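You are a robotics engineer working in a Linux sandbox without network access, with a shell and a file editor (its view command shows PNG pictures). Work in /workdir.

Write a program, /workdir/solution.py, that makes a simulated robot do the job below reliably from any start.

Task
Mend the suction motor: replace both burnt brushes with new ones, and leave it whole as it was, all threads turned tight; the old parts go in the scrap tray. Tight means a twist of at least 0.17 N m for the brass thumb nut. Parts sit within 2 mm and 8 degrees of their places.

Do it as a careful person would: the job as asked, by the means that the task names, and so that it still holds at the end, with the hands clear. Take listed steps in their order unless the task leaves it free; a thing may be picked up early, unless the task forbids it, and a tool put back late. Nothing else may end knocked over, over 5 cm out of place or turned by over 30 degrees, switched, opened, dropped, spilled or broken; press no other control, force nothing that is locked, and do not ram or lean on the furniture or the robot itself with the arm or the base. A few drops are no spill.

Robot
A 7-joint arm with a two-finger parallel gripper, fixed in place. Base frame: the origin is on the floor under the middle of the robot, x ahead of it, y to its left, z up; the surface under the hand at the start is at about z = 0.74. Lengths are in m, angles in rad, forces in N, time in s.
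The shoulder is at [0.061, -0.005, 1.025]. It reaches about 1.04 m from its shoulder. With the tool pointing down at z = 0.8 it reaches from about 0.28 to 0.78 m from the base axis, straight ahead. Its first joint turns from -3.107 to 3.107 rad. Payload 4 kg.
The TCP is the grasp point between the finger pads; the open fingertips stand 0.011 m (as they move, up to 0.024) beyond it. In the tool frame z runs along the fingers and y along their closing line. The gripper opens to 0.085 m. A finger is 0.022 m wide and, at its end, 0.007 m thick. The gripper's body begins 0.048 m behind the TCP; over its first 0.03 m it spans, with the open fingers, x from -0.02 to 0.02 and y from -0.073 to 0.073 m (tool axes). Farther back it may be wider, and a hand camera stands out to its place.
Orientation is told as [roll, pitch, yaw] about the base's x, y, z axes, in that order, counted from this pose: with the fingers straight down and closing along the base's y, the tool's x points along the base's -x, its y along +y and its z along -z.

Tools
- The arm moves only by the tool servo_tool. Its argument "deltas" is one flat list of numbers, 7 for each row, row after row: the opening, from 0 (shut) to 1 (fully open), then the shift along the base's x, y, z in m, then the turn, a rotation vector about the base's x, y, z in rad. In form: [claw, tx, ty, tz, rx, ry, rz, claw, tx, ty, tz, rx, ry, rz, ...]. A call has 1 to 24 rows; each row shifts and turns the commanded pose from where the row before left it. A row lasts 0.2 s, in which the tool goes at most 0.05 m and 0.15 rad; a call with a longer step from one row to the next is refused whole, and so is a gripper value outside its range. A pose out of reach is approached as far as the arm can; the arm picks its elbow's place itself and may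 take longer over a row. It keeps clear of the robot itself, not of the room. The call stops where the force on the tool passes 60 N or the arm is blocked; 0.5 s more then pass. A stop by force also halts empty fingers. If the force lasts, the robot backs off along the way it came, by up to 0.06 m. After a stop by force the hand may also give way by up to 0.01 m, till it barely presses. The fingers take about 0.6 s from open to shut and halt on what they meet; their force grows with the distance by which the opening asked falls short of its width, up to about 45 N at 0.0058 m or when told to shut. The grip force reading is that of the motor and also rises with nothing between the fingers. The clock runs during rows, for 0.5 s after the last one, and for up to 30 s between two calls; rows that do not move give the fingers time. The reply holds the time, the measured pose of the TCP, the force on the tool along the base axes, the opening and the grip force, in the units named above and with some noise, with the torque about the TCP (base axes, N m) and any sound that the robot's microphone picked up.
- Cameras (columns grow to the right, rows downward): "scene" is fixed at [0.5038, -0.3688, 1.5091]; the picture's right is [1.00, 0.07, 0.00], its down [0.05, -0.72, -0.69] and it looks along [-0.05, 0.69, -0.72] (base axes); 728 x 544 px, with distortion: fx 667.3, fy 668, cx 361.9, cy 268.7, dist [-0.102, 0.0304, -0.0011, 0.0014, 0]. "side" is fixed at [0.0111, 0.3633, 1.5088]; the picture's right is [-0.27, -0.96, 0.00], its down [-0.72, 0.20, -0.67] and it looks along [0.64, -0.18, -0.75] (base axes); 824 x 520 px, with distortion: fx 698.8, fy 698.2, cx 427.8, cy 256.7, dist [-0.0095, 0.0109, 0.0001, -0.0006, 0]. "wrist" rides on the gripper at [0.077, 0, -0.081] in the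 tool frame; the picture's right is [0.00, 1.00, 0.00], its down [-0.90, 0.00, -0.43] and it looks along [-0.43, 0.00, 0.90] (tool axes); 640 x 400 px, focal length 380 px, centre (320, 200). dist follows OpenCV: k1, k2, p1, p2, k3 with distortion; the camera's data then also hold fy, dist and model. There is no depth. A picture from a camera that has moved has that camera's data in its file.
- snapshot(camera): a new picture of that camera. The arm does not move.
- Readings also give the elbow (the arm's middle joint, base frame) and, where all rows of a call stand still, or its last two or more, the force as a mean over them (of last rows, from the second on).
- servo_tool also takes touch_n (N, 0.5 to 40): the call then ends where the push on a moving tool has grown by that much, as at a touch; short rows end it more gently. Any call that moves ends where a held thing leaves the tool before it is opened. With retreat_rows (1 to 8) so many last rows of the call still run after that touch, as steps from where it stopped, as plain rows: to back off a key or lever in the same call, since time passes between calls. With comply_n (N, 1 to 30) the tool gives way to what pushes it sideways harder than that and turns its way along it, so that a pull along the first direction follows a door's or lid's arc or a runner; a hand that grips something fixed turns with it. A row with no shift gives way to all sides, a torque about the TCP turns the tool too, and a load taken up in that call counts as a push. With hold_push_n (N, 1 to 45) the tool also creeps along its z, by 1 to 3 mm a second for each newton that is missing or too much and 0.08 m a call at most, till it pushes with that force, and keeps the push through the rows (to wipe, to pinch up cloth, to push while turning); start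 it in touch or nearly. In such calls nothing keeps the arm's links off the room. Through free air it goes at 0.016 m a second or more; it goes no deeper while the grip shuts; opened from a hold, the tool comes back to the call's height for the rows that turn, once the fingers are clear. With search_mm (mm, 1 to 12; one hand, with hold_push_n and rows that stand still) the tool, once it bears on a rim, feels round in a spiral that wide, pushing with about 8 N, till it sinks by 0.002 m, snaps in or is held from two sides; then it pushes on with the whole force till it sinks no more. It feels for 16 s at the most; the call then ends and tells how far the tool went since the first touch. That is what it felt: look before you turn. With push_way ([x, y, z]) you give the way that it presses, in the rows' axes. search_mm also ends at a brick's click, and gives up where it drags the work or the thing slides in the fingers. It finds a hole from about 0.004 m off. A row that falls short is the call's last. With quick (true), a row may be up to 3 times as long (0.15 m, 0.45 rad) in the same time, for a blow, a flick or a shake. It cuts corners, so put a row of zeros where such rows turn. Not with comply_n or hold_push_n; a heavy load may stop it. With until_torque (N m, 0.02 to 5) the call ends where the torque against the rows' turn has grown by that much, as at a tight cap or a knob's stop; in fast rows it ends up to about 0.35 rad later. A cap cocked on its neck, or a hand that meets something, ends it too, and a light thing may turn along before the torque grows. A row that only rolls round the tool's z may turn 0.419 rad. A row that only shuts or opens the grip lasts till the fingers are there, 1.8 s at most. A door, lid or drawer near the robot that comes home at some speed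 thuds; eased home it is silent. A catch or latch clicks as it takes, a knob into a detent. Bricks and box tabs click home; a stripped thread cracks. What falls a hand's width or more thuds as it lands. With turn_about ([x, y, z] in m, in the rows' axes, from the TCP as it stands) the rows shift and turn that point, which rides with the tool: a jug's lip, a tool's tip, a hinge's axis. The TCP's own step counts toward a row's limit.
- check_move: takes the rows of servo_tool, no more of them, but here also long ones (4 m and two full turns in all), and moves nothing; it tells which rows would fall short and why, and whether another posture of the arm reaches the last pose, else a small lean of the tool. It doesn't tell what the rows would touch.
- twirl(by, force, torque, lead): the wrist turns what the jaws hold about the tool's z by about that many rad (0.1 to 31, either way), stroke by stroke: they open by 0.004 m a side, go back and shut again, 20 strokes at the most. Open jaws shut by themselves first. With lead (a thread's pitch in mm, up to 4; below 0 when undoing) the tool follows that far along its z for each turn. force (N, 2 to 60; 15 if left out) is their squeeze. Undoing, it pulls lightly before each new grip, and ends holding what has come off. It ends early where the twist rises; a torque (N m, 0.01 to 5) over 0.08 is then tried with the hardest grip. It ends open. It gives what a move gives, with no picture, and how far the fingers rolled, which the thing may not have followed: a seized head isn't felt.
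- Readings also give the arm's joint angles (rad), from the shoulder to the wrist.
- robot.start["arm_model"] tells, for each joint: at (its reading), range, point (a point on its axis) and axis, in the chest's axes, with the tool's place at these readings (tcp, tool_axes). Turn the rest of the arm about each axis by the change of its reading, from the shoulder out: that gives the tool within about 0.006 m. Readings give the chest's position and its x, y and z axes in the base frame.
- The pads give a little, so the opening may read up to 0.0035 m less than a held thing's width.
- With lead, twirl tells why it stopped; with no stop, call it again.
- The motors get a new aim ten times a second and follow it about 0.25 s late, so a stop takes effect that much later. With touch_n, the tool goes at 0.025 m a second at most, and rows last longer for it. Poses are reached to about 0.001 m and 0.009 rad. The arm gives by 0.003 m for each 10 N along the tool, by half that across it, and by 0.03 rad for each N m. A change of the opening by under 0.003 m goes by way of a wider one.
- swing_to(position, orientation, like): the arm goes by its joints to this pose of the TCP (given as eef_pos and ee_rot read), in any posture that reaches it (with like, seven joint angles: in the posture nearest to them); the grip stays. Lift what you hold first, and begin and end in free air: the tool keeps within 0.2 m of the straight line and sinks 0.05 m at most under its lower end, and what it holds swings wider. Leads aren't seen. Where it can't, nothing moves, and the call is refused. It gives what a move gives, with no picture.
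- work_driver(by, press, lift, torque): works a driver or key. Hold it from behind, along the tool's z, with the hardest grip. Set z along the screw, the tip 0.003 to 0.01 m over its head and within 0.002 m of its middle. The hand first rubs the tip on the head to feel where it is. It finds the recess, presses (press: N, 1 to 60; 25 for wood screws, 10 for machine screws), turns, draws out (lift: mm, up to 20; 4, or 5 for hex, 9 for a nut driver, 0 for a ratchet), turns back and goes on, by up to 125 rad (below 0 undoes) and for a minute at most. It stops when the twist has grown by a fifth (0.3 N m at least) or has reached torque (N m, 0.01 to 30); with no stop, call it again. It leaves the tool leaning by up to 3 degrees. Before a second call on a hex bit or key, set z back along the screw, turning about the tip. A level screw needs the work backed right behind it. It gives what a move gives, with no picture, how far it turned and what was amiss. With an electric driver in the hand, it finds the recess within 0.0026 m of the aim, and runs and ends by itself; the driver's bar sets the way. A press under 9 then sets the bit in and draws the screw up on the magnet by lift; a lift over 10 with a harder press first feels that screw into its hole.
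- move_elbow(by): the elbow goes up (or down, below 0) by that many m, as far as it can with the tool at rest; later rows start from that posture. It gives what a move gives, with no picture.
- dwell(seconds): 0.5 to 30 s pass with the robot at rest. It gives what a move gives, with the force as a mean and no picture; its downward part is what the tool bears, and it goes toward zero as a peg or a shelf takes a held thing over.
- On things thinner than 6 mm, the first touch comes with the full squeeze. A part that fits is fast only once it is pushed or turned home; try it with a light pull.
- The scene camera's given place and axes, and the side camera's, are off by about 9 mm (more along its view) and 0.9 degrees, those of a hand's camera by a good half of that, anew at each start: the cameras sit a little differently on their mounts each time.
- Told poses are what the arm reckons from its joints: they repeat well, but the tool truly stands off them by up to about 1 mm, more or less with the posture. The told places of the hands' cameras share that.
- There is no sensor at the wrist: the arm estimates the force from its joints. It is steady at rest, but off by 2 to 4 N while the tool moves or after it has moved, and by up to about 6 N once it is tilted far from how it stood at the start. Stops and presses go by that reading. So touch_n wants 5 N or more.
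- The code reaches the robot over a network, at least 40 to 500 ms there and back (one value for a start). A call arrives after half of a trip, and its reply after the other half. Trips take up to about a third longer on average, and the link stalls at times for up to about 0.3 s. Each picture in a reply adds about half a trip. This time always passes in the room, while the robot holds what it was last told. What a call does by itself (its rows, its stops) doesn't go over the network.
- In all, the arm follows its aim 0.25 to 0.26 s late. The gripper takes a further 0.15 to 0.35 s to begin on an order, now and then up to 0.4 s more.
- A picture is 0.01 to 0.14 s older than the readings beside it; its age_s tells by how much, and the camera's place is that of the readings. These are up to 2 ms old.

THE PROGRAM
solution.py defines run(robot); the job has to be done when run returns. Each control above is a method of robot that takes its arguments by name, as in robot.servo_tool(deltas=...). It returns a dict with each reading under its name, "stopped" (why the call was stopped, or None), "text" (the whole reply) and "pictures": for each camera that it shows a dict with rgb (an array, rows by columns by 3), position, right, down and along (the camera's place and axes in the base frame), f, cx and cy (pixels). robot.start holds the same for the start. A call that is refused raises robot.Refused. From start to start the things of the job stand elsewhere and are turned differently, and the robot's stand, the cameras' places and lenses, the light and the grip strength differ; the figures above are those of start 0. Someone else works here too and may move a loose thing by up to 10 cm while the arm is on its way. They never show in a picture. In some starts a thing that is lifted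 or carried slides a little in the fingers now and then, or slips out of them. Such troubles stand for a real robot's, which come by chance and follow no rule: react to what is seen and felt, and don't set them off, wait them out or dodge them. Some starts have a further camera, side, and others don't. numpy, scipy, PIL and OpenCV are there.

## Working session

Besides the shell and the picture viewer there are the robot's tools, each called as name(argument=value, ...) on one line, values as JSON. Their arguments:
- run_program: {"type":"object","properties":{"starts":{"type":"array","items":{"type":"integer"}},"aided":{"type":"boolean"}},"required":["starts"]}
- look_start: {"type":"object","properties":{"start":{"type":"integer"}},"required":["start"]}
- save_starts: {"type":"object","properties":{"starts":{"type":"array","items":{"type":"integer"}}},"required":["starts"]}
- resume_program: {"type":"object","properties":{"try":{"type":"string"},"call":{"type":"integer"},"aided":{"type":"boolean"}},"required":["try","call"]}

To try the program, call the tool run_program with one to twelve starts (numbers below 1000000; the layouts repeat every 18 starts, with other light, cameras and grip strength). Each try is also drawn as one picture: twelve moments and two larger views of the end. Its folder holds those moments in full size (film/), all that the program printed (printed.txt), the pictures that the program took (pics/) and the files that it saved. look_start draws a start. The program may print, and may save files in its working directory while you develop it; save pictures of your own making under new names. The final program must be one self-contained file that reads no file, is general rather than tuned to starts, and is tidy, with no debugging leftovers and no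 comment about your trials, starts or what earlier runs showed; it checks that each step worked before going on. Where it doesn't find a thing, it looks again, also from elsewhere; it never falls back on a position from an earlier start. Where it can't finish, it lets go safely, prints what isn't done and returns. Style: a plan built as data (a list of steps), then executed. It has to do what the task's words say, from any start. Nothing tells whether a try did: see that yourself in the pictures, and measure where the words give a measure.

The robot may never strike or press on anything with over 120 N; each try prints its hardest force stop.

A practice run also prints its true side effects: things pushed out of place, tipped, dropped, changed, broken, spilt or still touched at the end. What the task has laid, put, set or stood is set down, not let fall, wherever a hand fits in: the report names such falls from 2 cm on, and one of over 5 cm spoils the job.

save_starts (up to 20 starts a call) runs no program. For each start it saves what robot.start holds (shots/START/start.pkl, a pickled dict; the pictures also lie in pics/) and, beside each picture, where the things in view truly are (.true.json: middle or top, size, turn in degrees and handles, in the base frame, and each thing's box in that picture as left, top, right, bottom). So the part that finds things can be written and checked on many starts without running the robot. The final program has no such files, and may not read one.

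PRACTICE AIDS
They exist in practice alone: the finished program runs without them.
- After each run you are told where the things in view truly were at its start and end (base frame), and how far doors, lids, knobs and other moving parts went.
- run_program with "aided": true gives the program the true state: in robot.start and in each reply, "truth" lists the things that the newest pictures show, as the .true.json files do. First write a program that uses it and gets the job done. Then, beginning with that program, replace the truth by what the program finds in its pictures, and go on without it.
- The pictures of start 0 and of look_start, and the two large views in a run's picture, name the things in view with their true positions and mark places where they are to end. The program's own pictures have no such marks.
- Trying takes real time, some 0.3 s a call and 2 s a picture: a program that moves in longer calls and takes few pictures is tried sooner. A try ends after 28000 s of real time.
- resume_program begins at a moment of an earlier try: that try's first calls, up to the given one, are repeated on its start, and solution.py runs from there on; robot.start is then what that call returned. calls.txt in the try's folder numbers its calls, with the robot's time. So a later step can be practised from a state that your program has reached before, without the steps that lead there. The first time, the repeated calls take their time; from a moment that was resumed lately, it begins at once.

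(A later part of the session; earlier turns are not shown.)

View /workdir/dev/all_scene0.jpg

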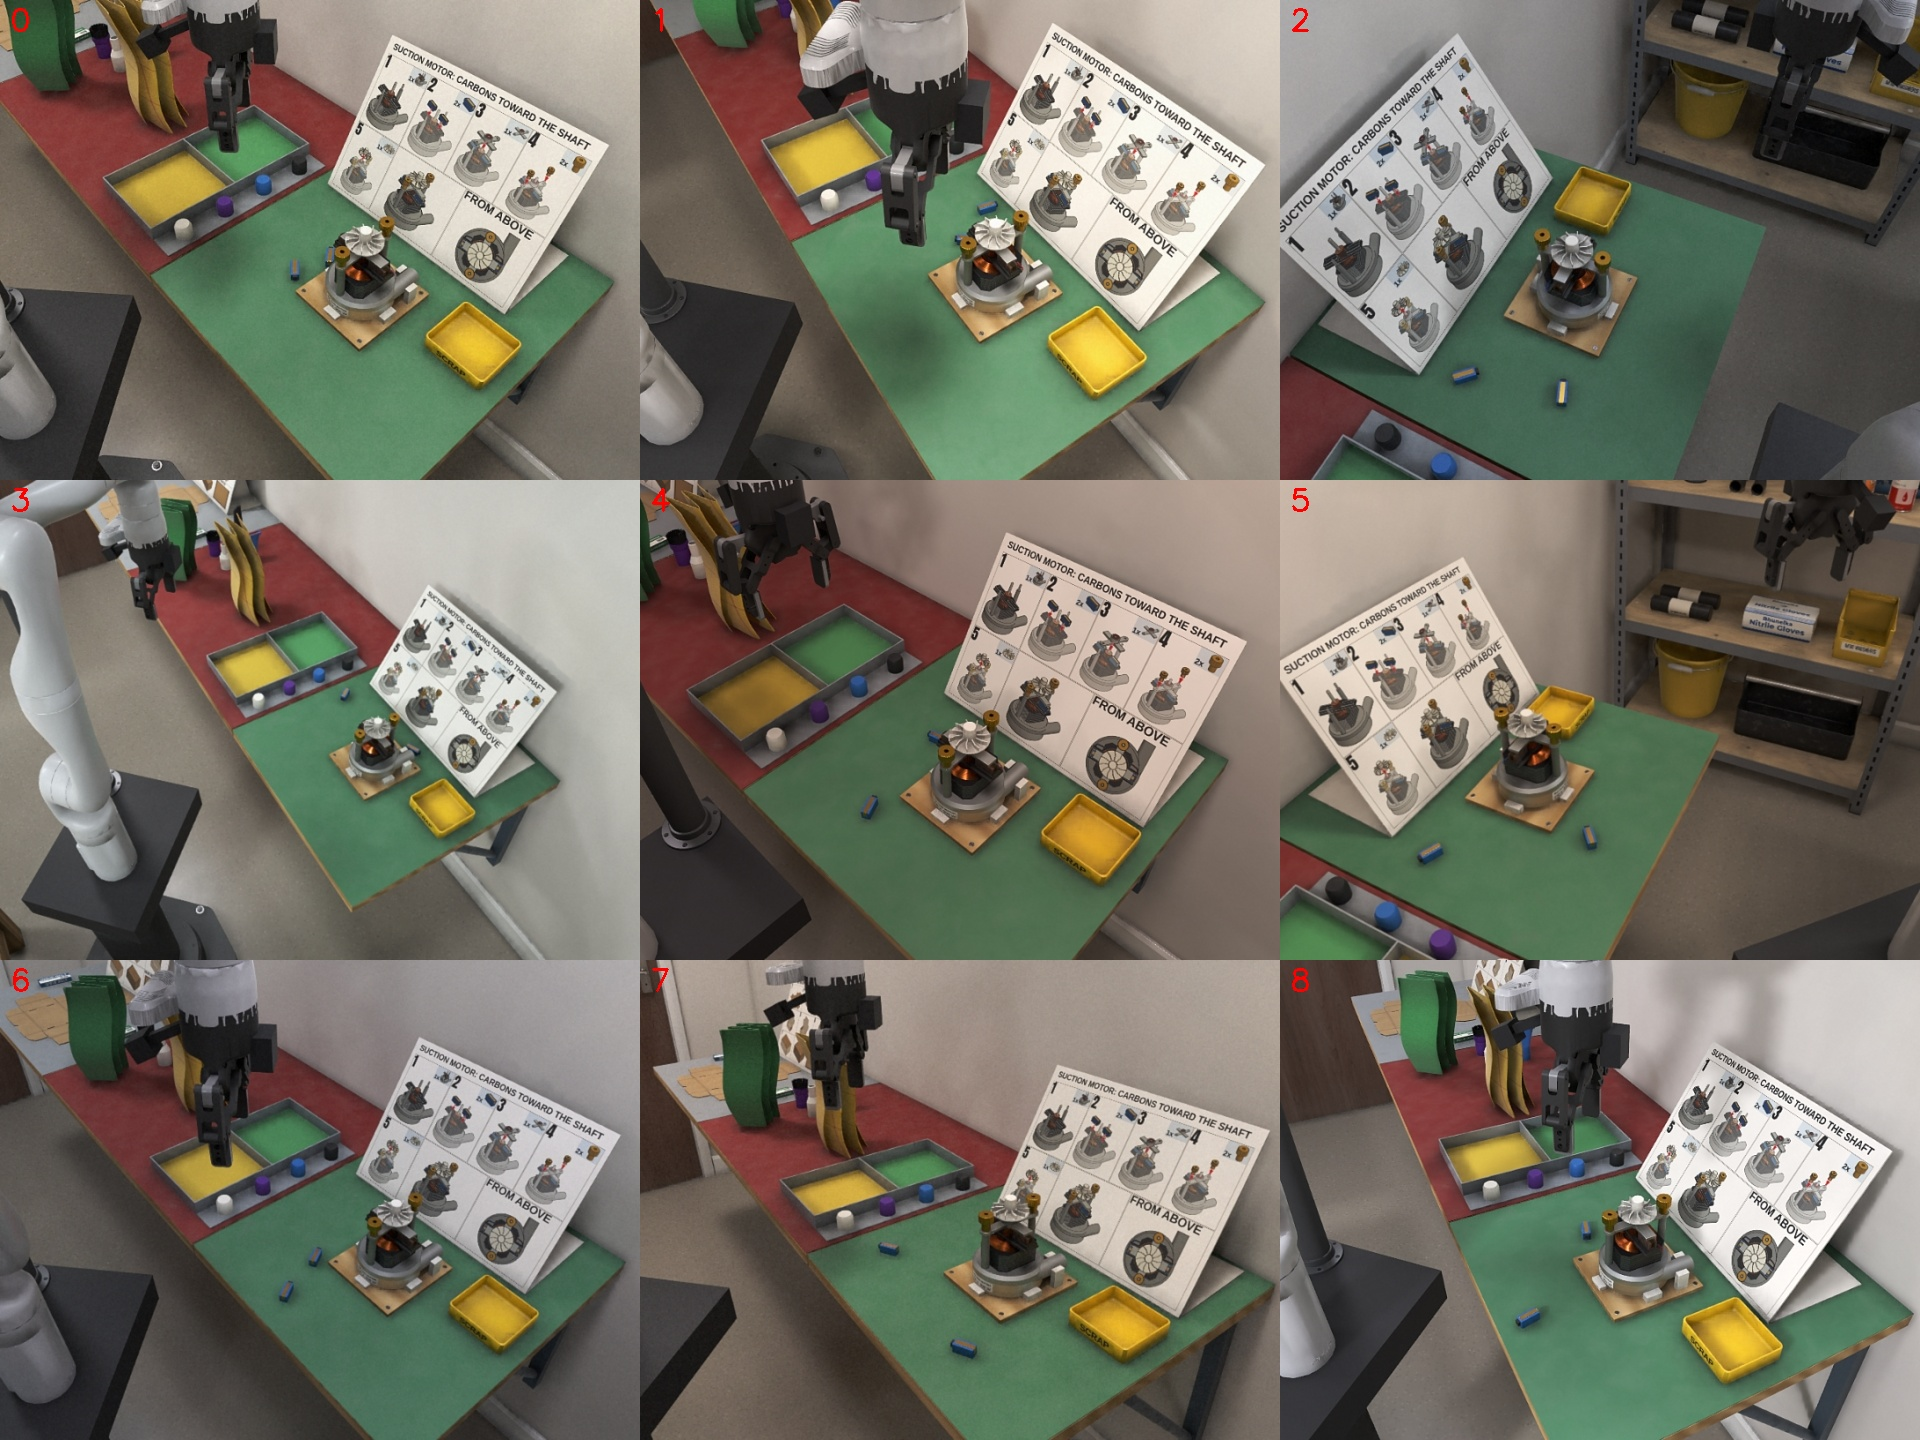

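View /workdir/dev/all_scene1.jpg

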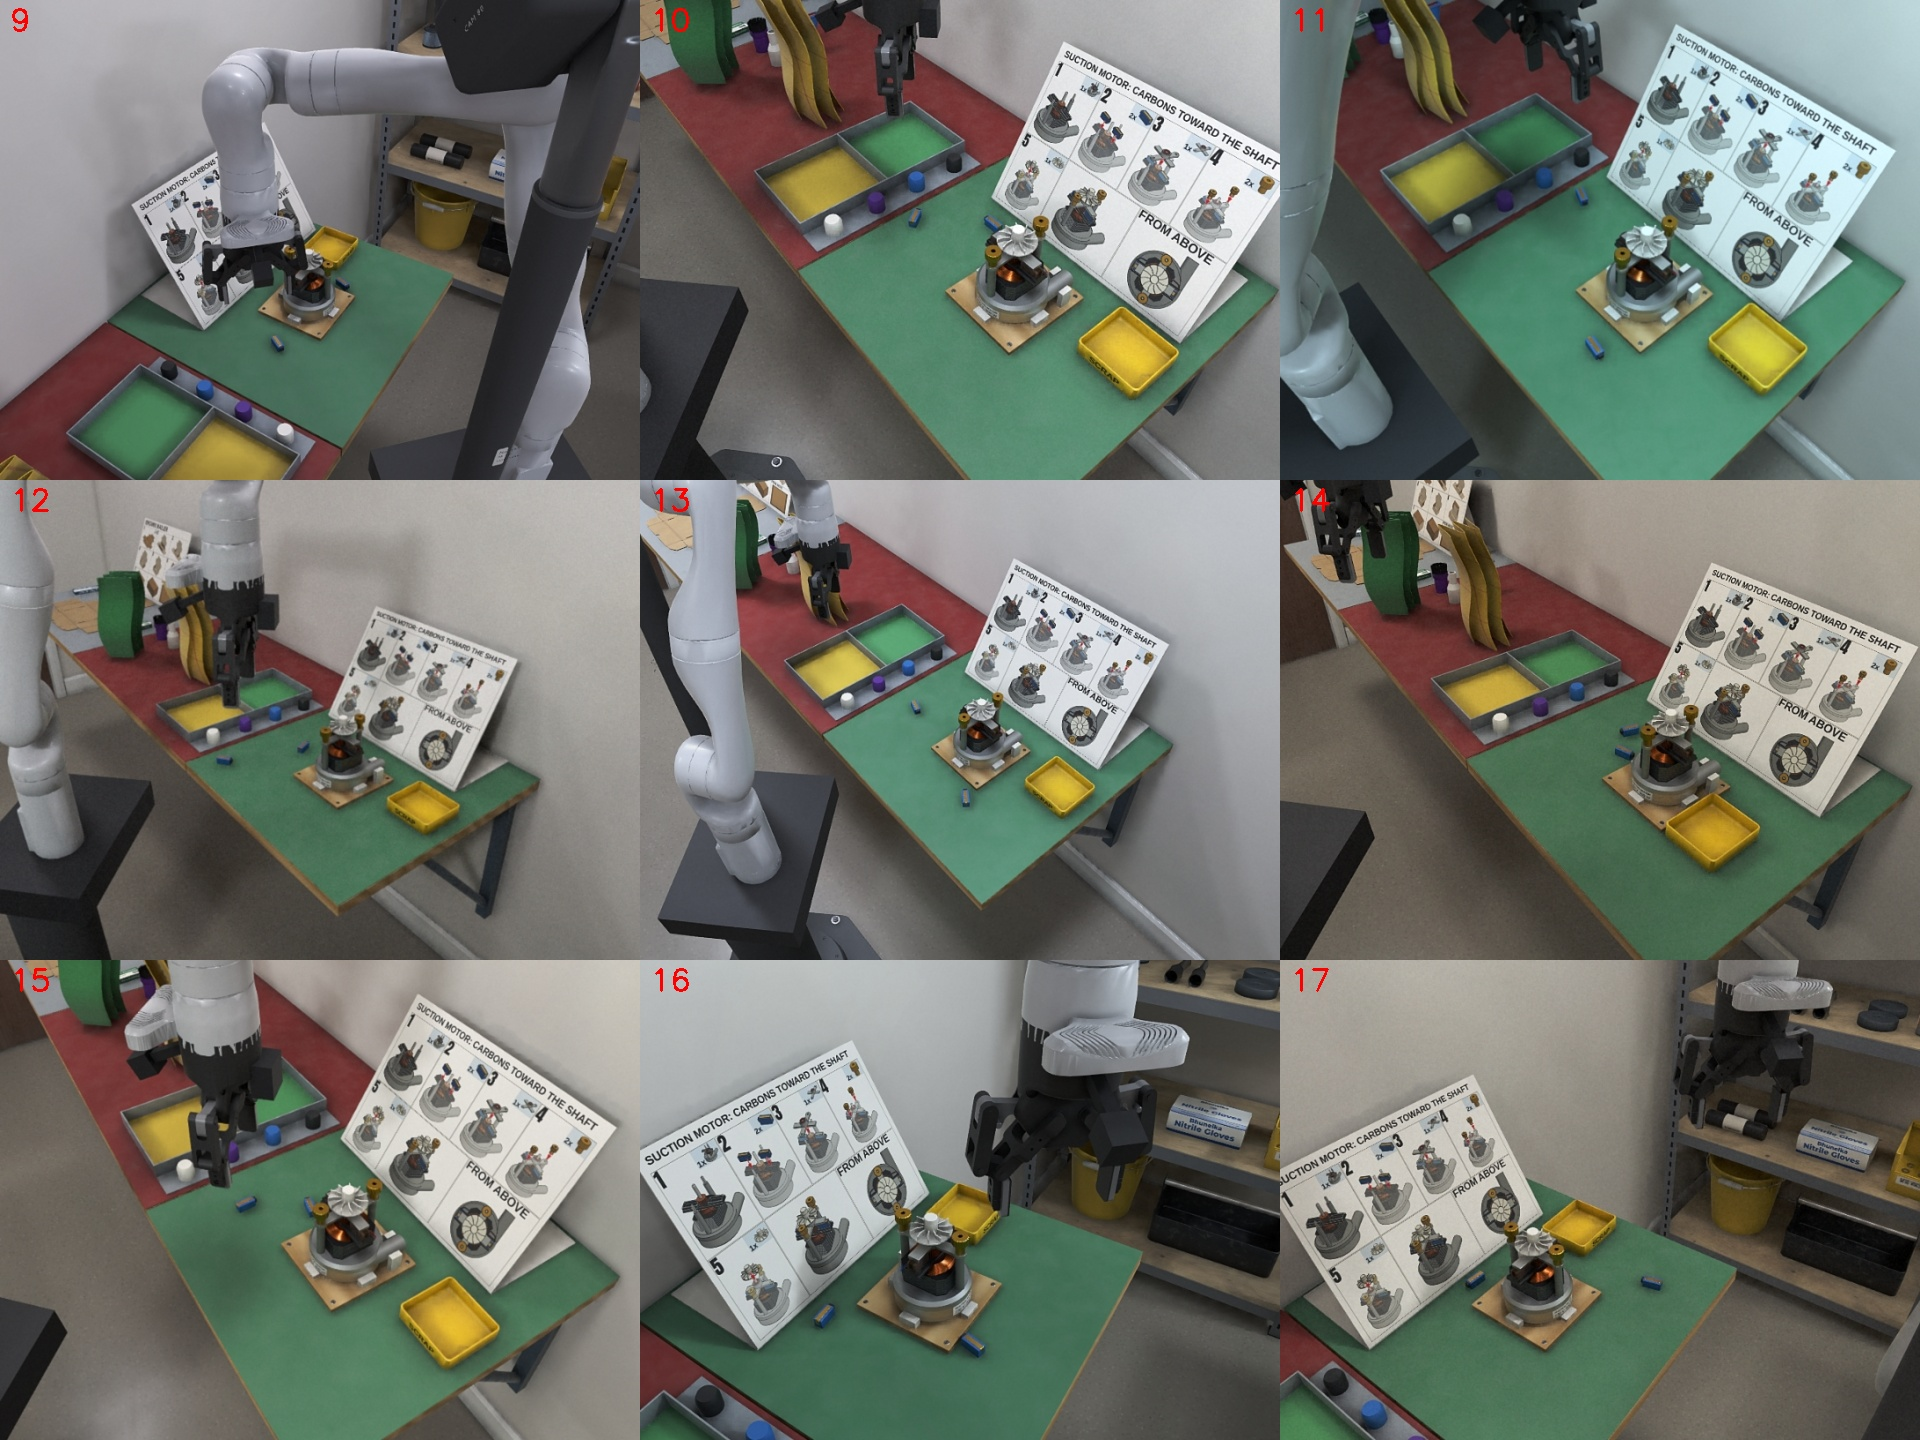

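```bash
cd /workdir; cat > dev/base.py <<'EOF'
import numpy as np, cv2, pickle
from scipy.spatial.transform import Rotation as Rot
DOWN = np.diag([-1.0, 1.0, -1.0])
def rz(a): return Rot.from_rotvec([0,0,a]).as_matrix()
def tool(yaw, pitch=0.0, roll=0.0): return Rot.from_euler('xyz',[roll,pitch,yaw]).as_matrix() @ DOWN
class Arm:
    def __init__(s, robot):
        s.r=robot; s.take(robot.start); s.claw=min(1.0,s.w/0.085); s.n=0; s.truth=robot.start.get('truth')
    def take(s, o):
        s.o=o; s.p=np.array(o['eef_pos']); s.R=Rot.from_euler('xyz',o['ee_rot']).as_matrix()@DOWN
        s.w=o['grip_width']; s.F=np.array(o['wrist_force'])
        if o.get('truth'): s.truth=o['truth']
        return o
    def rows(s, rows, **k):
        return s.take(s.r.servo_tool(deltas=[float(x) for r in rows for x in r], **k))
    def go(s, p, R=None, claw=None, step=0.04, turn=0.13, **k):
        if claw is not None: s.claw=claw
        R = s.R if R is None else R
        d=np.array(p)-s.p; w=Rot.from_matrix(R@s.R.T).as_rotvec()
        n=int(max(1,np.ceil(np.linalg.norm(d)/step),np.ceil(np.linalg.norm(w)/turn)))
        rows=[[s.claw,*(d/n),*(w/n)]]*n
        while rows:
            o=s.rows(rows[:24],**k); rows=rows[24:]
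            if o['stopped']: print('STOP',o['stopped']); break
        return o
    def grip(s, width, n=1):
        s.claw=width/0.085
        return s.rows([[s.claw,0,0,0,0,0,0]]*n)
    def snap(s, name, cam='wrist'):
        o=s.r.snapshot(camera=cam); pic=o['pictures'][cam]
        pickle.dump(dict(pic=pic,p=s.p,R=s.R,w=s.w,truth=o.get('truth')),open(f'{name}.pkl','wb'))
        return pic
    def say(s, tag): print('##',tag, s.o['text'].replace('\n',' | '))
def thing(T,name): 
    T=T['things'] if isinstance(T,dict) else T
    return [t for t in T if t['name']==name]
def view_pose(target, yaw, pitch, dist):
    R=tool(yaw,pitch); along=R@np.array([-0.43,0,0.903]); cam=np.array(target)-dist*along
    return cam-R@np.array([0.077,0,-0.081]), R
EOF
cat > dev/e1.py <<'EOF'
def run(robot):
    a=Arm(robot); print(robot.start.keys()); print(a.truth)
    b=thing(a.truth,'end bracket')[0]; c=np.array(b['centre']); yaw=np.radians(b['yaw'])+np.pi/2
    v=np.array([np.cos(yaw),np.sin(yaw),0]); u=np.array([v[1],-v[0],0]); z=np.array([0,0,1.])
    a.go(*view_pose(c,yaw,0,0.3)); a.say('a'); print(a.o.keys(), list(a.o['pictures'])); a.snap('m0')
    L=np.array([*(c+0.2*v)[:2],0.88])
    for i,du in enumerate((-0.11,0.0,0.11)):
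        a.go(*view_pose(L+du*u+0.02*z,yaw,-0.3,0.25)); a.snap(f'l{i}')
    a.go(c+0.15*z,tool(yaw))
    for i,dy in enumerate((0,0.8,1.57,-0.8,-1.57)):
        a.go(c+0.075*z,tool(yaw+dy)); a.say('b'); a.snap(f't{i}')
    a.go(c+0.15*z,tool(yaw))
    for i,dy in enumerate((0,-0.8,-1.4)):
        p,R=view_pose(c-0.01*z,yaw+dy,-0.75,0.2); a.go(p+0.08*z,R); a.go(p,R); a.say('c'); a.snap(f's{i}'); a.go(p+0.08*z,R)
    a.go(c+0.15*z,tool(yaw))
    p,R=view_pose(c,yaw,0.44,0.2); a.go(p,R); a.snap('top')
    a.go(c+0.15*z,tool(yaw))
    q=np.array(thing(robot.start['truth'],'blue carbon brush')[0]['centre'])
    a.go(q+0.26*z,tool(0)); a.go(q+0.06*z,tool(0)); a.snap('b0'); a.go(q+0.03*z,tool(0)); a.snap('b1'); a.go(q+0.26*z,tool(0))
EOF
cat dev/base.py dev/e1.py > solution.py
```

```text
(no output)
```

run_program(starts=[0], aided=true)

```text
start 0: the program ran to its end; ended at 49 s after 42 calls; force stops 0; side effects: none; picture: runs/002_start0/film.png
truly, at the start (base frame, m): blue carbon brush middle [0.425, 0.28, 0.748], turned 95.0 degrees; blue carbon brush middle [0.483, 0.317, 0.748], turned -92.0 degrees; end bracket middle [0.535, 0.238, 0.86], turned -45.0 degrees; brass thumb nut middle [0.568, 0.271, 0.869], turned -45.0 degrees; brass thumb nut middle [0.503, 0.206, 0.869], turned -45.0 degrees; white cooling fan middle [0.535, 0.238, 0.883], turned -45.0 degrees; burnt brush middle [0.558, 0.215, 0.842], turned -45.0 degrees; burnt brush middle [0.512, 0.261, 0.842], turned 135.0 degrees; scrap top [0.705, 0.147, 0.744], turned -45.0 degrees; suction motor middle [0.542, 0.245, 0.818], turned -45.0 degrees
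truly, at the end (base frame, m): blue carbon brush middle [0.425, 0.28, 0.748], turned 95.0 degrees; blue carbon brush middle [0.483, 0.317, 0.748], turned -92.0 degrees; end bracket middle [0.535, 0.238, 0.86], turned -45.0 degrees; brass thumb nut middle [0.568, 0.271, 0.869], turned -45.0 degrees; brass thumb nut middle [0.503, 0.206, 0.869], turned -45.0 degrees; white cooling fan middle [0.535, 0.238, 0.883], turned -45.0 degrees; burnt brush middle [0.558, 0.215, 0.842], turned -45.0 degrees; burnt brush middle [0.512, 0.261, 0.842], turned 135.0 degrees; scrap top [0.705, 0.147, 0.744], turned -45.0 degrees; suction motor middle [0.542, 0.245, 0.818], turned -45.0 degrees; motor leaflet middle [0.686, 0.429, 0.873], turned -45.0 degrees; valet caddy middle [0.249, 0.518, 0.756], turned -45.0 degrees; scrap tray middle [0.705, 0.147, 0.754], turned -45.0 degrees
m and 0.122 rad) | joints allow a turn about the tool's z of: [6.283, 0.0] | chest position: [0.0001, 0.0001, 1.0247] | chest axes: [[1.0, 0.0, 0.0], [0.0, 1.0, 0.0], [0.0, 0.0, 1.0]]
## b t: 18.3 | eef_pos: [0.5339, 0.238, 0.9357] | ee_rot: [-0.007, -0.005, -0.016] | wrist_force: [-1.2, 1.4, 0.1] | ft_torque: [-0.17, -0.11, 0.0] | grip_width: 0.0853 | finger_force: 0.0 | joint angles: [-0.117, 1.154, -1.604, 1.339, 1.176, 1.698, 1.873] | elbow: [0.438, -0.0569, 1.2011] | joints allow a turn about the tool's z of: [6.283, -1.222] | chest position: [0.0001, 0.0001, 1.0247] | chest axes: [[1.0, 0.0, 0.0], [0.0, 1.0, 0.0], [0.0, 0.0, 1.0]]
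## b t: 20.2 | eef_pos: [0.5348, 0.2385, 0.9349] | ee_rot: [0.005, 0.002, -0.78] | wrist_force: [-1.1, 1.0, 0.8] | ft_torque: [-0.03, -0.12, -0.04] | grip_width: 0.0853 | finger_force: 0.1 | joint angles: [-0.126, 1.093, -1.503, 1.342, 1.091, 1.611, 1.152] | elbow: [0.4261, -0.0579, 1.224] | joints allow a turn about the tool's z of: [5.585, -1.92] | chest position: [0.0001, 0.0001, 1.0247] | chest axes: [[1.0, 0.0, 0.0], [0.0, 1.0, -0.0001], [0.0, 0.0001, 1.0]]
## c t: 26.3 | eef_pos: [0.4816, 0.1854, 0.9164] | ee_rot: [-0.003, -0.751, 0.792] | wrist_force: [-2.6, -0.1, -3.6] | ft_torque: [0.38, -0.49, -0.3] | grip_width: 0.0853 | finger_force: 0.1 | joint angles: [-0.723, 1.306, -1.81, 2.327, 1.831, 1.091, 2.14] | elbow: [0.3541, -0.2782, 1.1411] | joints allow a turn about the tool's z of: [5.411, -2.269] | chest position: [0.0001, 0.0001, 1.0247] | chest axes: [[1.0, 0.0, 0.0], [0.0, 1.0, 0.0001], [0.0, -0.0001, 1.0]]
## c t: 30.9 | eef_pos: [0.4604, 0.2391, 0.916] | ee_rot: [-0.003, -0.754, -0.014] | wrist_force: [-0.3, 1.2, -2.3] | ft_torque: [-0.13, -0.08, -0.21] | grip_width: 0.0853 | finger_force: 0.0 | joint angles: [0.056, 0.834, -1.321, 2.229, 1.705, 1.424, 0.85] | elbow: [0.368, 0.0071, 1.3119] | joints allow a turn about the tool's z of: [3.84, -2.094] | chest position: [0.0001, 0.0001, 1.0247] | chest axes: [[1.0, 0.0, 0.0], [0.0, 1.0, 0.0], [0.0, 0.0, 1.0]]
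## c t: 35.0 | eef_pos: [0.4745, 0.2801, 0.9174] | ee_rot: [-0.009, -0.752, -0.602] | wrist_force: [-1.6, 1.6, -0.1] | ft_torque: [-0.2, -0.04, -0.07] | grip_width: 0.0853 | finger_force: 0.1 | joint angles: [0.428, 0.913, -1.054, 1.703, 1.381, 1.67, 0.66] | elbow: [0.3632, 0.129, 1.2859] | joints allow a turn about the tool's z of: [3.84, -2.443] | chest position: [0.0001, 0.0001, 1.0247] | chest axes: [[1.0, 0.0, 0.0], [0.0, 1.0, 0.0], [0.0, 0.0, 1.0]]
```

```bash
cd /workdir; ls runs runs/002_start0 runs/002_start0/pics | head -120 | tr '\n' ' '; head -c 3500 runs/002_start0/printed.txt | cut -c1-900; head -8 runs/002_start0/calls.txt | cut -c1-200
cat > dev/mont.py <<'EOF'
import sys, pickle, cv2, numpy as np
def load(f):
    if f.endswith('.pkl'): return pickle.load(open(f,'rb'))['pic']['rgb'][...,::-1].copy()
    return cv2.imread(f)
def mont(ims, cols, out):
    h=max(i.shape[0] for i in ims); w=max(i.shape[1] for i in ims)
    ims=[cv2.copyMakeBorder(i,0,h-i.shape[0],0,w-i.shape[1],0) for i in ims]
    while len(ims)%cols: ims.append(np.zeros_like(ims[0]))
    cv2.imwrite(out,np.vstack([np.hstack(ims[i:i+cols]) for i in range(0,len(ims),cols)]))
if __name__=='__main__':
    cols=int(sys.argv[1]); sc=float(sys.argv[2])
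    ims=[]
    for f in sys.argv[3:]:
        im=cv2.resize(load(f),None,fx=sc,fy=sc,interpolation=cv2.INTER_CUBIC if sc>1 else cv2.INTER_AREA); cv2.putText(im,f.split('/')[-1][:-4],(5,18),0,0.6,(0,0,255),2); ims.append(im)
    mont(ims,cols,'/workdir/dev/v.jpg')
EOF
python3 dev/mont.py 2 1.3 runs/002_start0/{l0,l1,l2,m0}.pkl
```

```text
runs: 002_start0  runs/002_start0: b0.pkl b1.pkl calls.txt film film.png l0.pkl l1.pkl l2.pkl m0.pkl pics printed.txt s0.pkl s1.pkl s2.pkl solution.py t0.pkl t1.pkl t2.pkl t3.pkl t4.pkl top.pkl  runs/002_start0/pics: 000_scene.json 000_scene.png 000_side.json 000_side.png 000_wrist.json 000_wrist.png 002_wrist.json 002_wrist.png 004_wrist.json 004_wrist.png 007_wrist.json 007_wrist.png 009_wrist.json 009_wrist.png 013_wrist.json 013_wrist.png 015_wrist.json 015_wrist.png 017_wrist.json 017_wrist.png 020_wrist.json 020_wrist.png 022_wrist.json 022_wrist.png 027_wrist.json 027_wrist.png 032_wrist.json 032_wrist.png 037_wrist.json 037_wrist.png 042_wrist.json 042_wrist.png 046_wrist.json 046_wrist.png 049_wrist.json 049_wrist.png dict_keys(['stopped', 'text', 't', 'eef_pos', 'ee_rot', 'wrist_force', 'ft_torque', 'grip_width', 'finger_force', 'joint angles', 'elbow', 'chest position', 'chest axes', 'truth', 'pictures', 'arm_model'])
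[{'name': 'blue carbon brush', 'centre': [0.425, 0.28, 0.748], 'size': [0.036, 0.014, 0.016], 'yaw': 95.0, 'tilt': 0, 'foot_top_z': [0.74, 0.756]}, {'name': 'blue carbon brush', 'centre': [0.483, 0.317, 0.748], 'size': [0.036, 0.014, 0.016], 'yaw': -92.0, 'tilt': 0, 'foot_top_z': [0.74, 0.756]}, {'name': 'end bracket', 'centre': [0.535, 0.238, 0.86], 'size': [0.086, 0.111, 0.019], 'yaw': -45.0, 'tilt': 0, 'foot_top_z': [0.851, 0.87]}, {'name': 'brass thumb nut', 'centre': [0.568, 0.271, 0.869], 'size': [0.023, 0.023, 0.027], 'yaw': -45.0, 'tilt': 0, 'foot_top_z': [0.856, 0.883]}, {'name': 'brass thumb nut', 'centre': [0.503, 0.206, 0.869], 'size': [0.023, 0.023, 0.027], 'yaw': -45.0, 'tilt': 0, 'foot_top_z': [0.856, 0.883]}, {'name': 'white cooling fan', 'centre': [0.535, 0.238, 0.883], 'size': [0.058, 0.055, 0.025], 'yaw': -45.0, 'tilt': 0, 'foot_top_z': [0.871, 0.896]}, {'name': 'burnt
## a t: 2.1 | eef_pos: [0.4981, 0.2011, 1.0499] | ee_rot: [0.001, 0.0, 0.785] | wrist_force: [-2.0, -1.0, 0.8] | ft_torque: [0.04, -0.43, -0.01] | grip_width: 0.0853 | finger_force: 0.0 | joint angles: [-0.14, 0.63, -1.079, 1.283, 0.545, 1.534, 3.06] | elbow: [0.3001, -0.043, 1.3681] | joints allow a turn about the tool's z of: [6.283, -0.349] | chest position: [0.0001, 0.0001, 1.0247] | chest axes: [[1.0, 0.0, 0.0], [0.0, 1.0, 0.0], [0.0, 0.0, 1.0]]
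dict_keys(['stopped', 'text', 't', 'eef_pos', 'ee_rot', 'wrist_force', 'ft_torque', 'grip_width', 'finger_force', 'joint angles', 'elbow', "joints allow a turn about the tool's z of", 'chest position', 'chest axes', 'truth', 'pictures']) []
## b t: 12.7 | eef_pos: [0.5346, 0.2386, 0.9358] | ee_rot: [0.0, 0.003, 0.785] | wrist_force: [-1.7, 1.4, 0.1] | ft_torque: [-0.13, -0.18, 0.04] | grip_width: 0.0853 | finger_force: 0.0 | joint angles: [-0.113, 1.182, -1.642, 1.328, 1.204, 1.73, 2.669] | elbow: [0.4431, -0.0562, 1.1899] | joints allow a turn about the tool's z of: [6.283, -0.349] | chest position: [0.0001, 0.0001, 1.0247] | chest axes: [[1.0, 0.0, 0.0], [0.0, 1.0, 0.0], [0.0, 0.0, 1.0]]
## b t: 14.6 | eef_pos: [0.5334, 0.2387, 0.9338] | ee_rot: [0.0, 0.0, 1.269] | wrist_force: [-0.8, 0.1, 0.4] | ft_torque: [0.05, -0.2, -0.06] | grip_width: 0.0853 | finger_force: 0.0 | joint angles: [-0.042, 1.415, -2.019, 1.344, 1.51, 2.04, 3.06] | elbow: [0.474, -0.0319, 1.096] | out of reach, approached as far as the arm can: row 5 (row 5: joint 6, 7 at its end (1 is at the shoulder); short by 0.001 m and 0.087 rad) | joints allow a turn about the tool's z of: [6.283, 0.0] | chest position: [0.0001, 0.0001, 1.0247] | chest axes: [[1.0, 0.0, 0.0], [0.0, 1.0, 0.0], [0.0, 0.0, 1.0]]
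## b t: 15.6 | eef_pos: [0.5336, 0.2379, 0.934] | ee_rot: [0.002, 0.002, 1.269] | wrist_force: [-1.0, -0.6, 0.9] | ft_torque: [0.07, -0.23, -0.04]
1 2.1 s servo_tool
2 2.2 s snapshot
3 4.8 s servo_tool
4 4.9 s snapshot
5 6.9 s servo_tool
6 7.0 s snapshot
7 9.9 s servo_tool
8 10.0 s snapshot
```

View /workdir/dev/v.jpg

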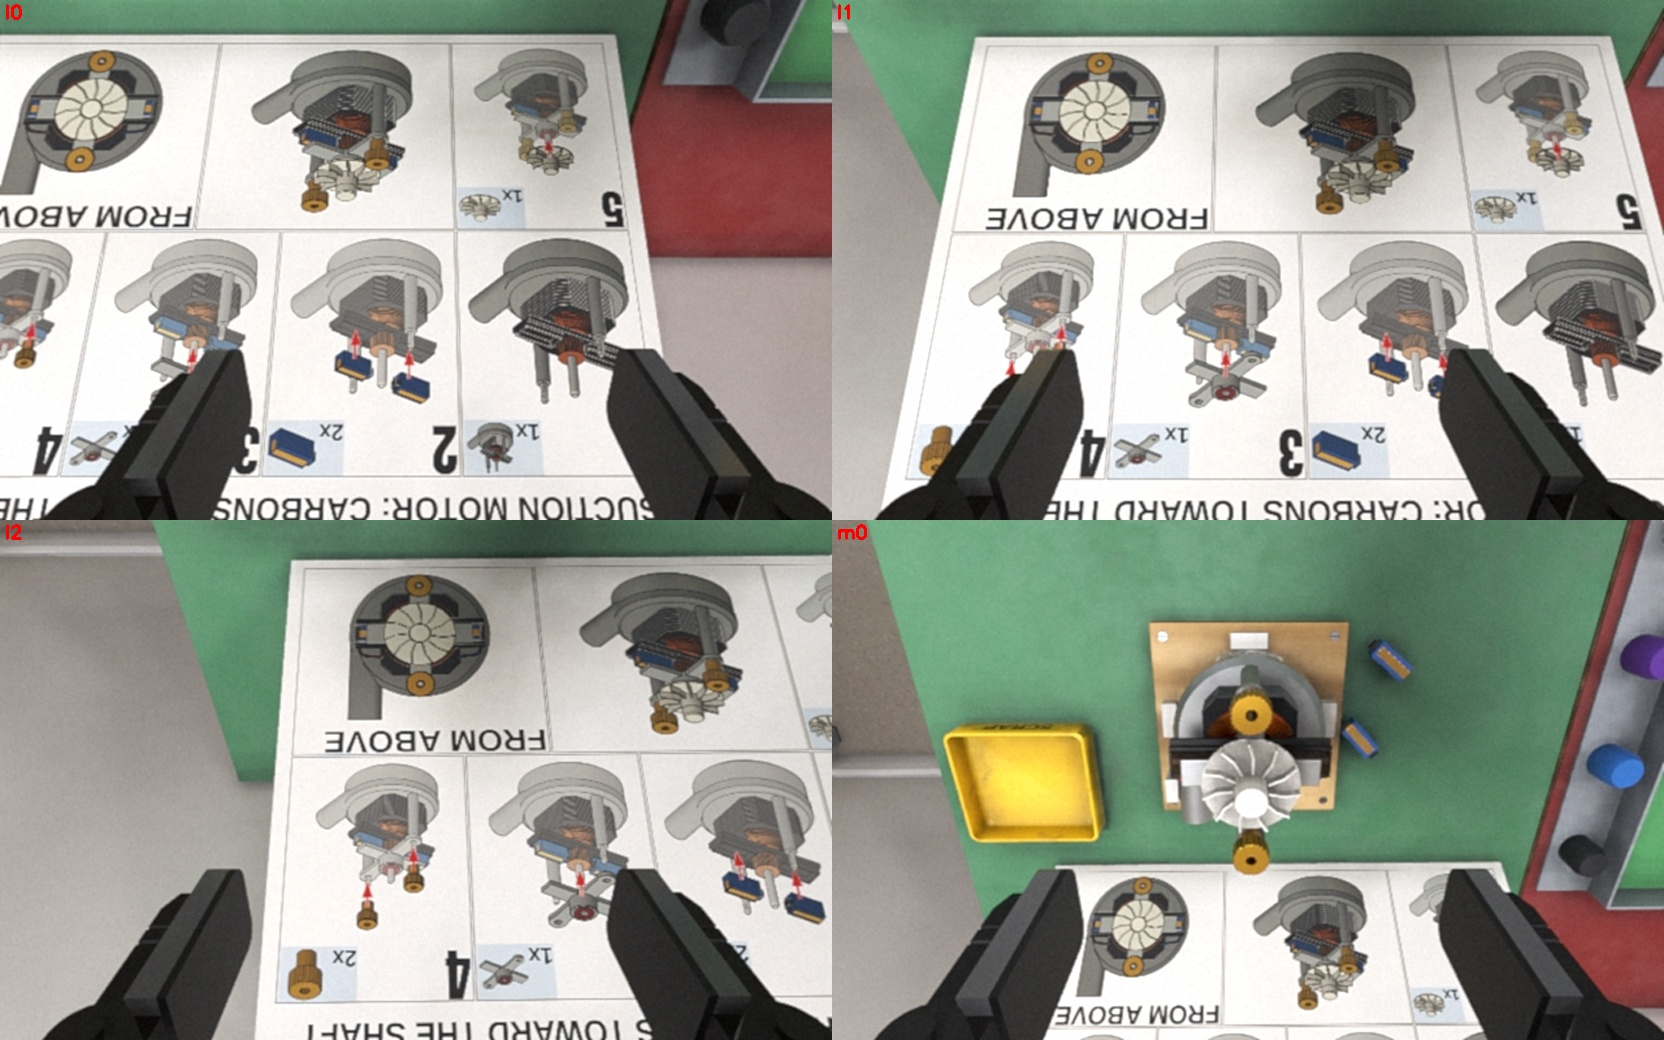

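```bash
cd /workdir; python3 - <<'EOF'
import sys; sys.path.insert(0,'dev')
from mont import *
ims=[]
for n in ('s0','s1','s2','top','t0','t4'):
    im=load(f'runs/002_start0/{n}.pkl')[::-1,::-1][90:370,160:480]
    ims.append(cv2.resize(im,None,fx=2,fy=2,interpolation=cv2.INTER_CUBIC))
mont(ims,3,'dev/v.jpg')
ims=[]
im=load('runs/002_start0/l0.pkl')[::-1,::-1][20:230,100:600]; ims.append(cv2.resize(im,None,fx=3,fy=3,interpolation=cv2.INTER_CUBIC))
ims.append(np.hstack([load('runs/002_start0/b0.pkl'),load('runs/002_start0/b1.pkl')]))
mont(ims,1,'dev/v2.jpg')
EOF
```

```text
(no output)
```

View /workdir/dev/v.jpg

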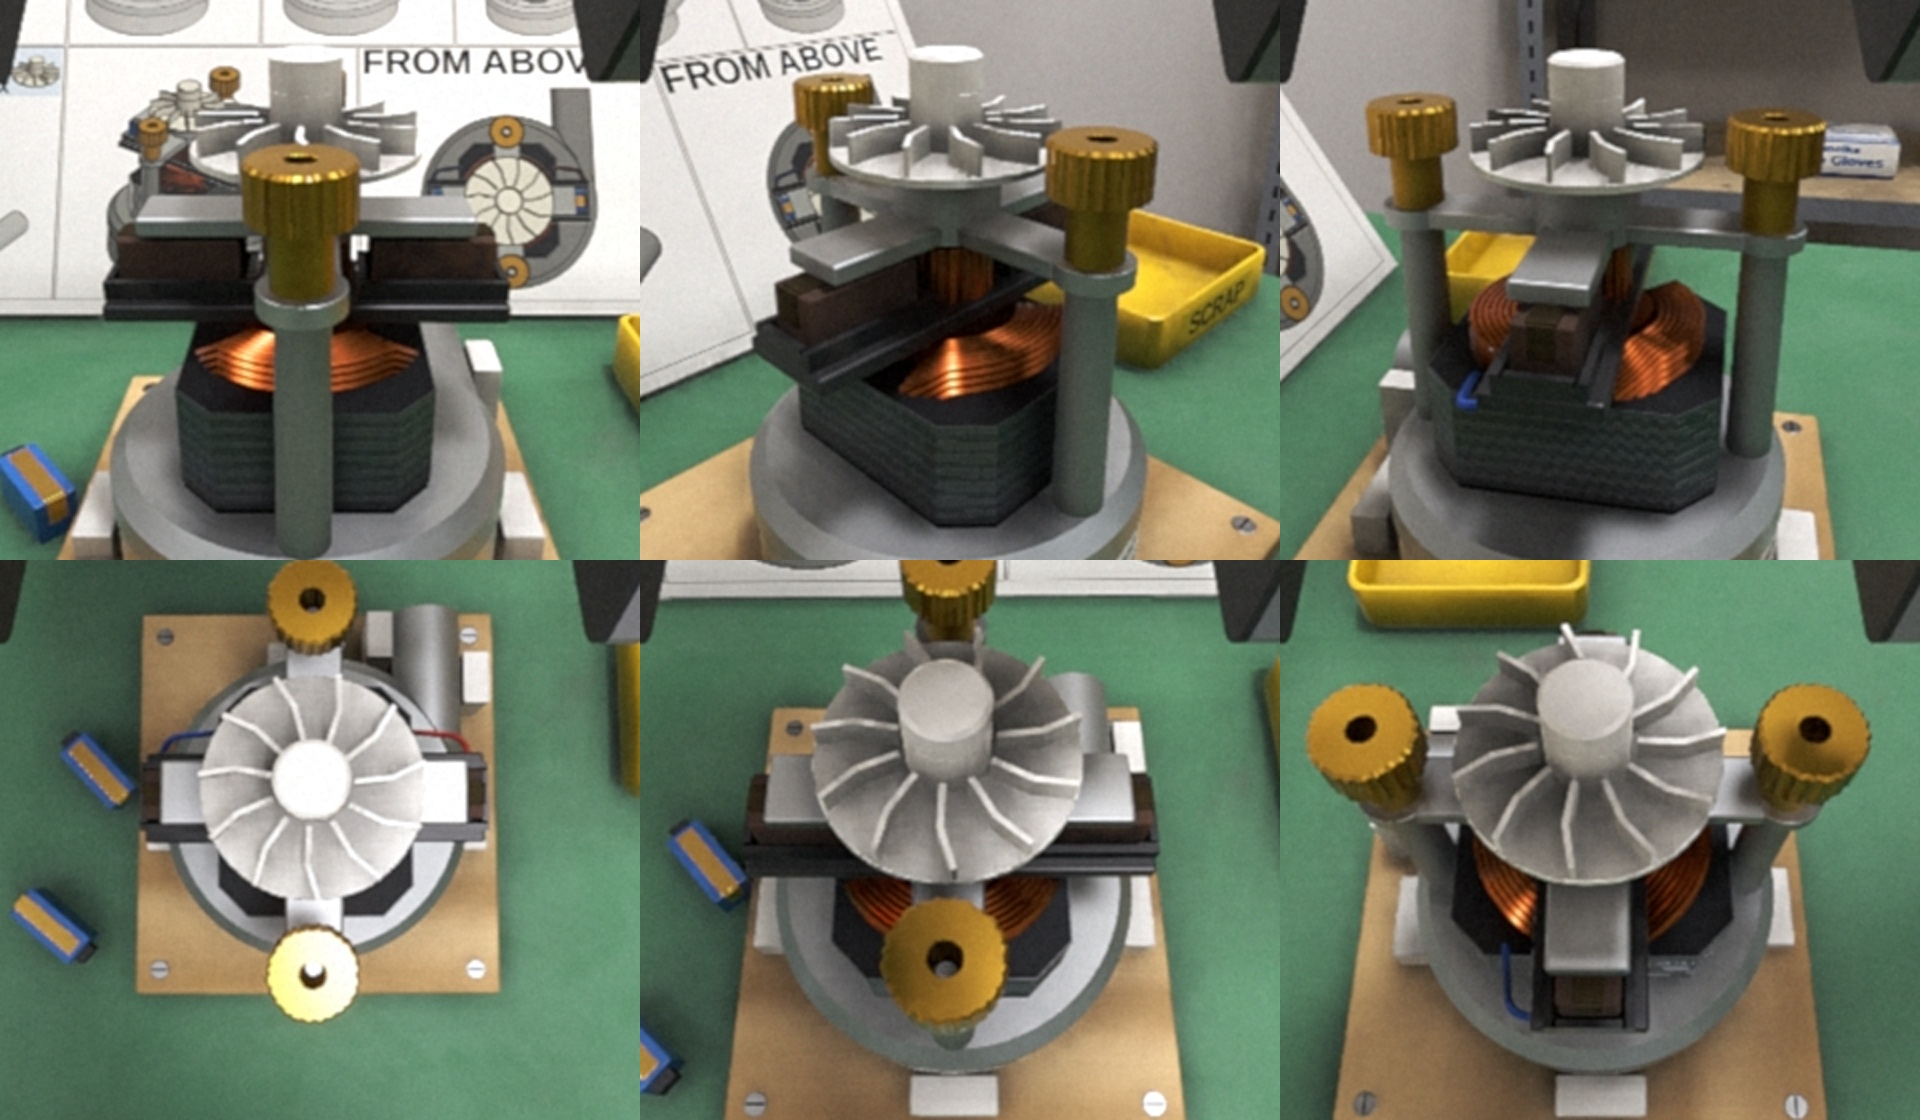

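View /workdir/dev/v2.jpg

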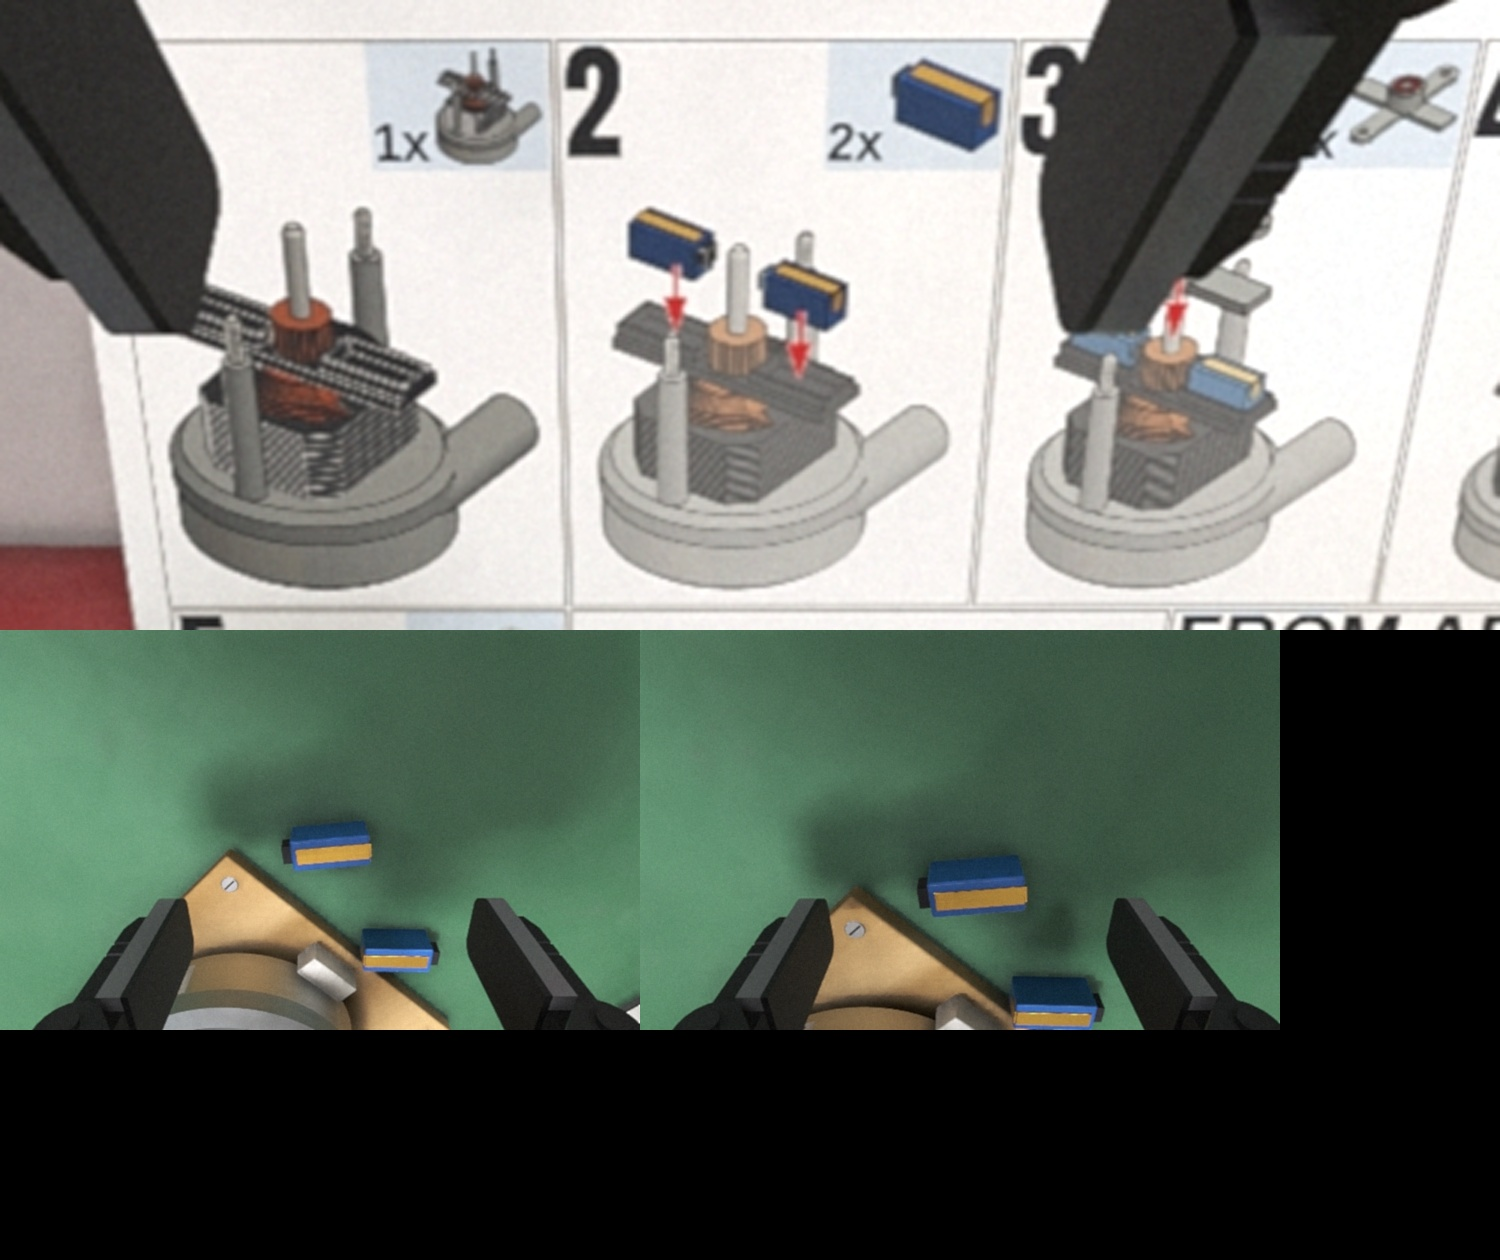

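```bash
cd /workdir; cat >> dev/base.py <<'EOF'
def wrap(a): return (a+np.pi)%(2*np.pi)-np.pi
def swing(a,p,yaw):
    q1=np.arctan2(p[1],p[0]-0.06)
    return a.take(a.r.swing_to(position=[float(x) for x in p],orientation=[0,0,float(wrap(yaw))],like=[float(q1),0.5,0,1.4,0,1.3,float(wrap(np.pi+yaw-q1))]))
def brief(a,tag):
    o=a.o; skip=('t:','eef_pos','ee_rot','wrist_force','ft_torque','grip_width','finger_force','joint angles','elbow','joints allow','chest')
    extra=[l for l in o['text'].split('\n') if not l.startswith(skip)]
    print(tag,o['t'],o['eef_pos'],o['ee_rot'],'F',o['wrist_force'],'T',o['ft_torque'],'w',o['grip_width'],o['finger_force'],extra or '')
def fine(a,p,R,n=3):
    for i in range(n):
        a.go(p,R)
        if np.linalg.norm(a.p-p)<0.0003: break
EOF
cat > dev/e2.py <<'EOF'
def run(robot):
    a=Arm(robot)
    c=np.array([0.5353,0.2384,0]); yaw=np.radians(-45); z=np.array([0,0,1.])
    u=np.array([np.cos(yaw),np.sin(yaw),0]); v=np.cross(z,u); R=tool(yaw)
    swing(a,c+1.0*z,yaw); a.say('swing')
    for i in range(2): a.rows([[1,0,0,0,0,0,0]]); brief(a,'zero')
    for i in range(5): a.rows([[1,0.0003,0,0,0,0,0]]); brief(a,'+x.3')
    for i in range(5): a.rows([[1,-0.0003,0,0,0,0,0]]); brief(a,'-x.3')
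    for i in range(2): a.rows([[1,0,0.02,0,0,0,0]]); brief(a,'+y20')
    for i in range(2): a.rows([[1,0,-0.02,0,0,0,0]]); brief(a,'-y20')
    a.grip(0.03); brief(a,'grip'); a.snap('f0')
    for i in range(3): a.go(c+0.93*z,R); brief(a,'go')
    fine(a,c+0.9085*z,R); brief(a,'at fan'); a.snap('f1')
    a.grip(0.0); brief(a,'shut'); a.snap('f2')
    for i in range(10): a.rows([[0,0,0,0.002,0,0,0]]); brief(a,'up')
    a.go(a.p+0.03*z); brief(a,'up'); a.snap('f3')
    q=c-0.13*v+0.06*u
    a.go(q+a.p[2]*z,R); a.snap('f4'); a.go(q+0.79*z,R); brief(a,'low')
    a.go(q+0.772*z,R,touch_n=6,step=0.002); brief(a,'touch'); a.snap('f5')
    a.grip(0.03); a.go(a.p+0.04*z); a.snap('f6'); a.go(q+0.95*z,R)
    n=c-0.046*v
    a.go(n+0.95*z,R,claw=0.035/0.085); a.snap('n0'); fine(a,n+0.895*z,R); brief(a,'at nut'); a.snap('n1')
    a.take(robot.twirl(by=-6.3,force=30,lead=-1.0)); a.say('twirl'); a.snap('n2')
    print(thing(a.truth,'brass thumb nut'))
EOF
cat dev/base.py dev/e2.py > solution.py
```

```text
(no output)
```

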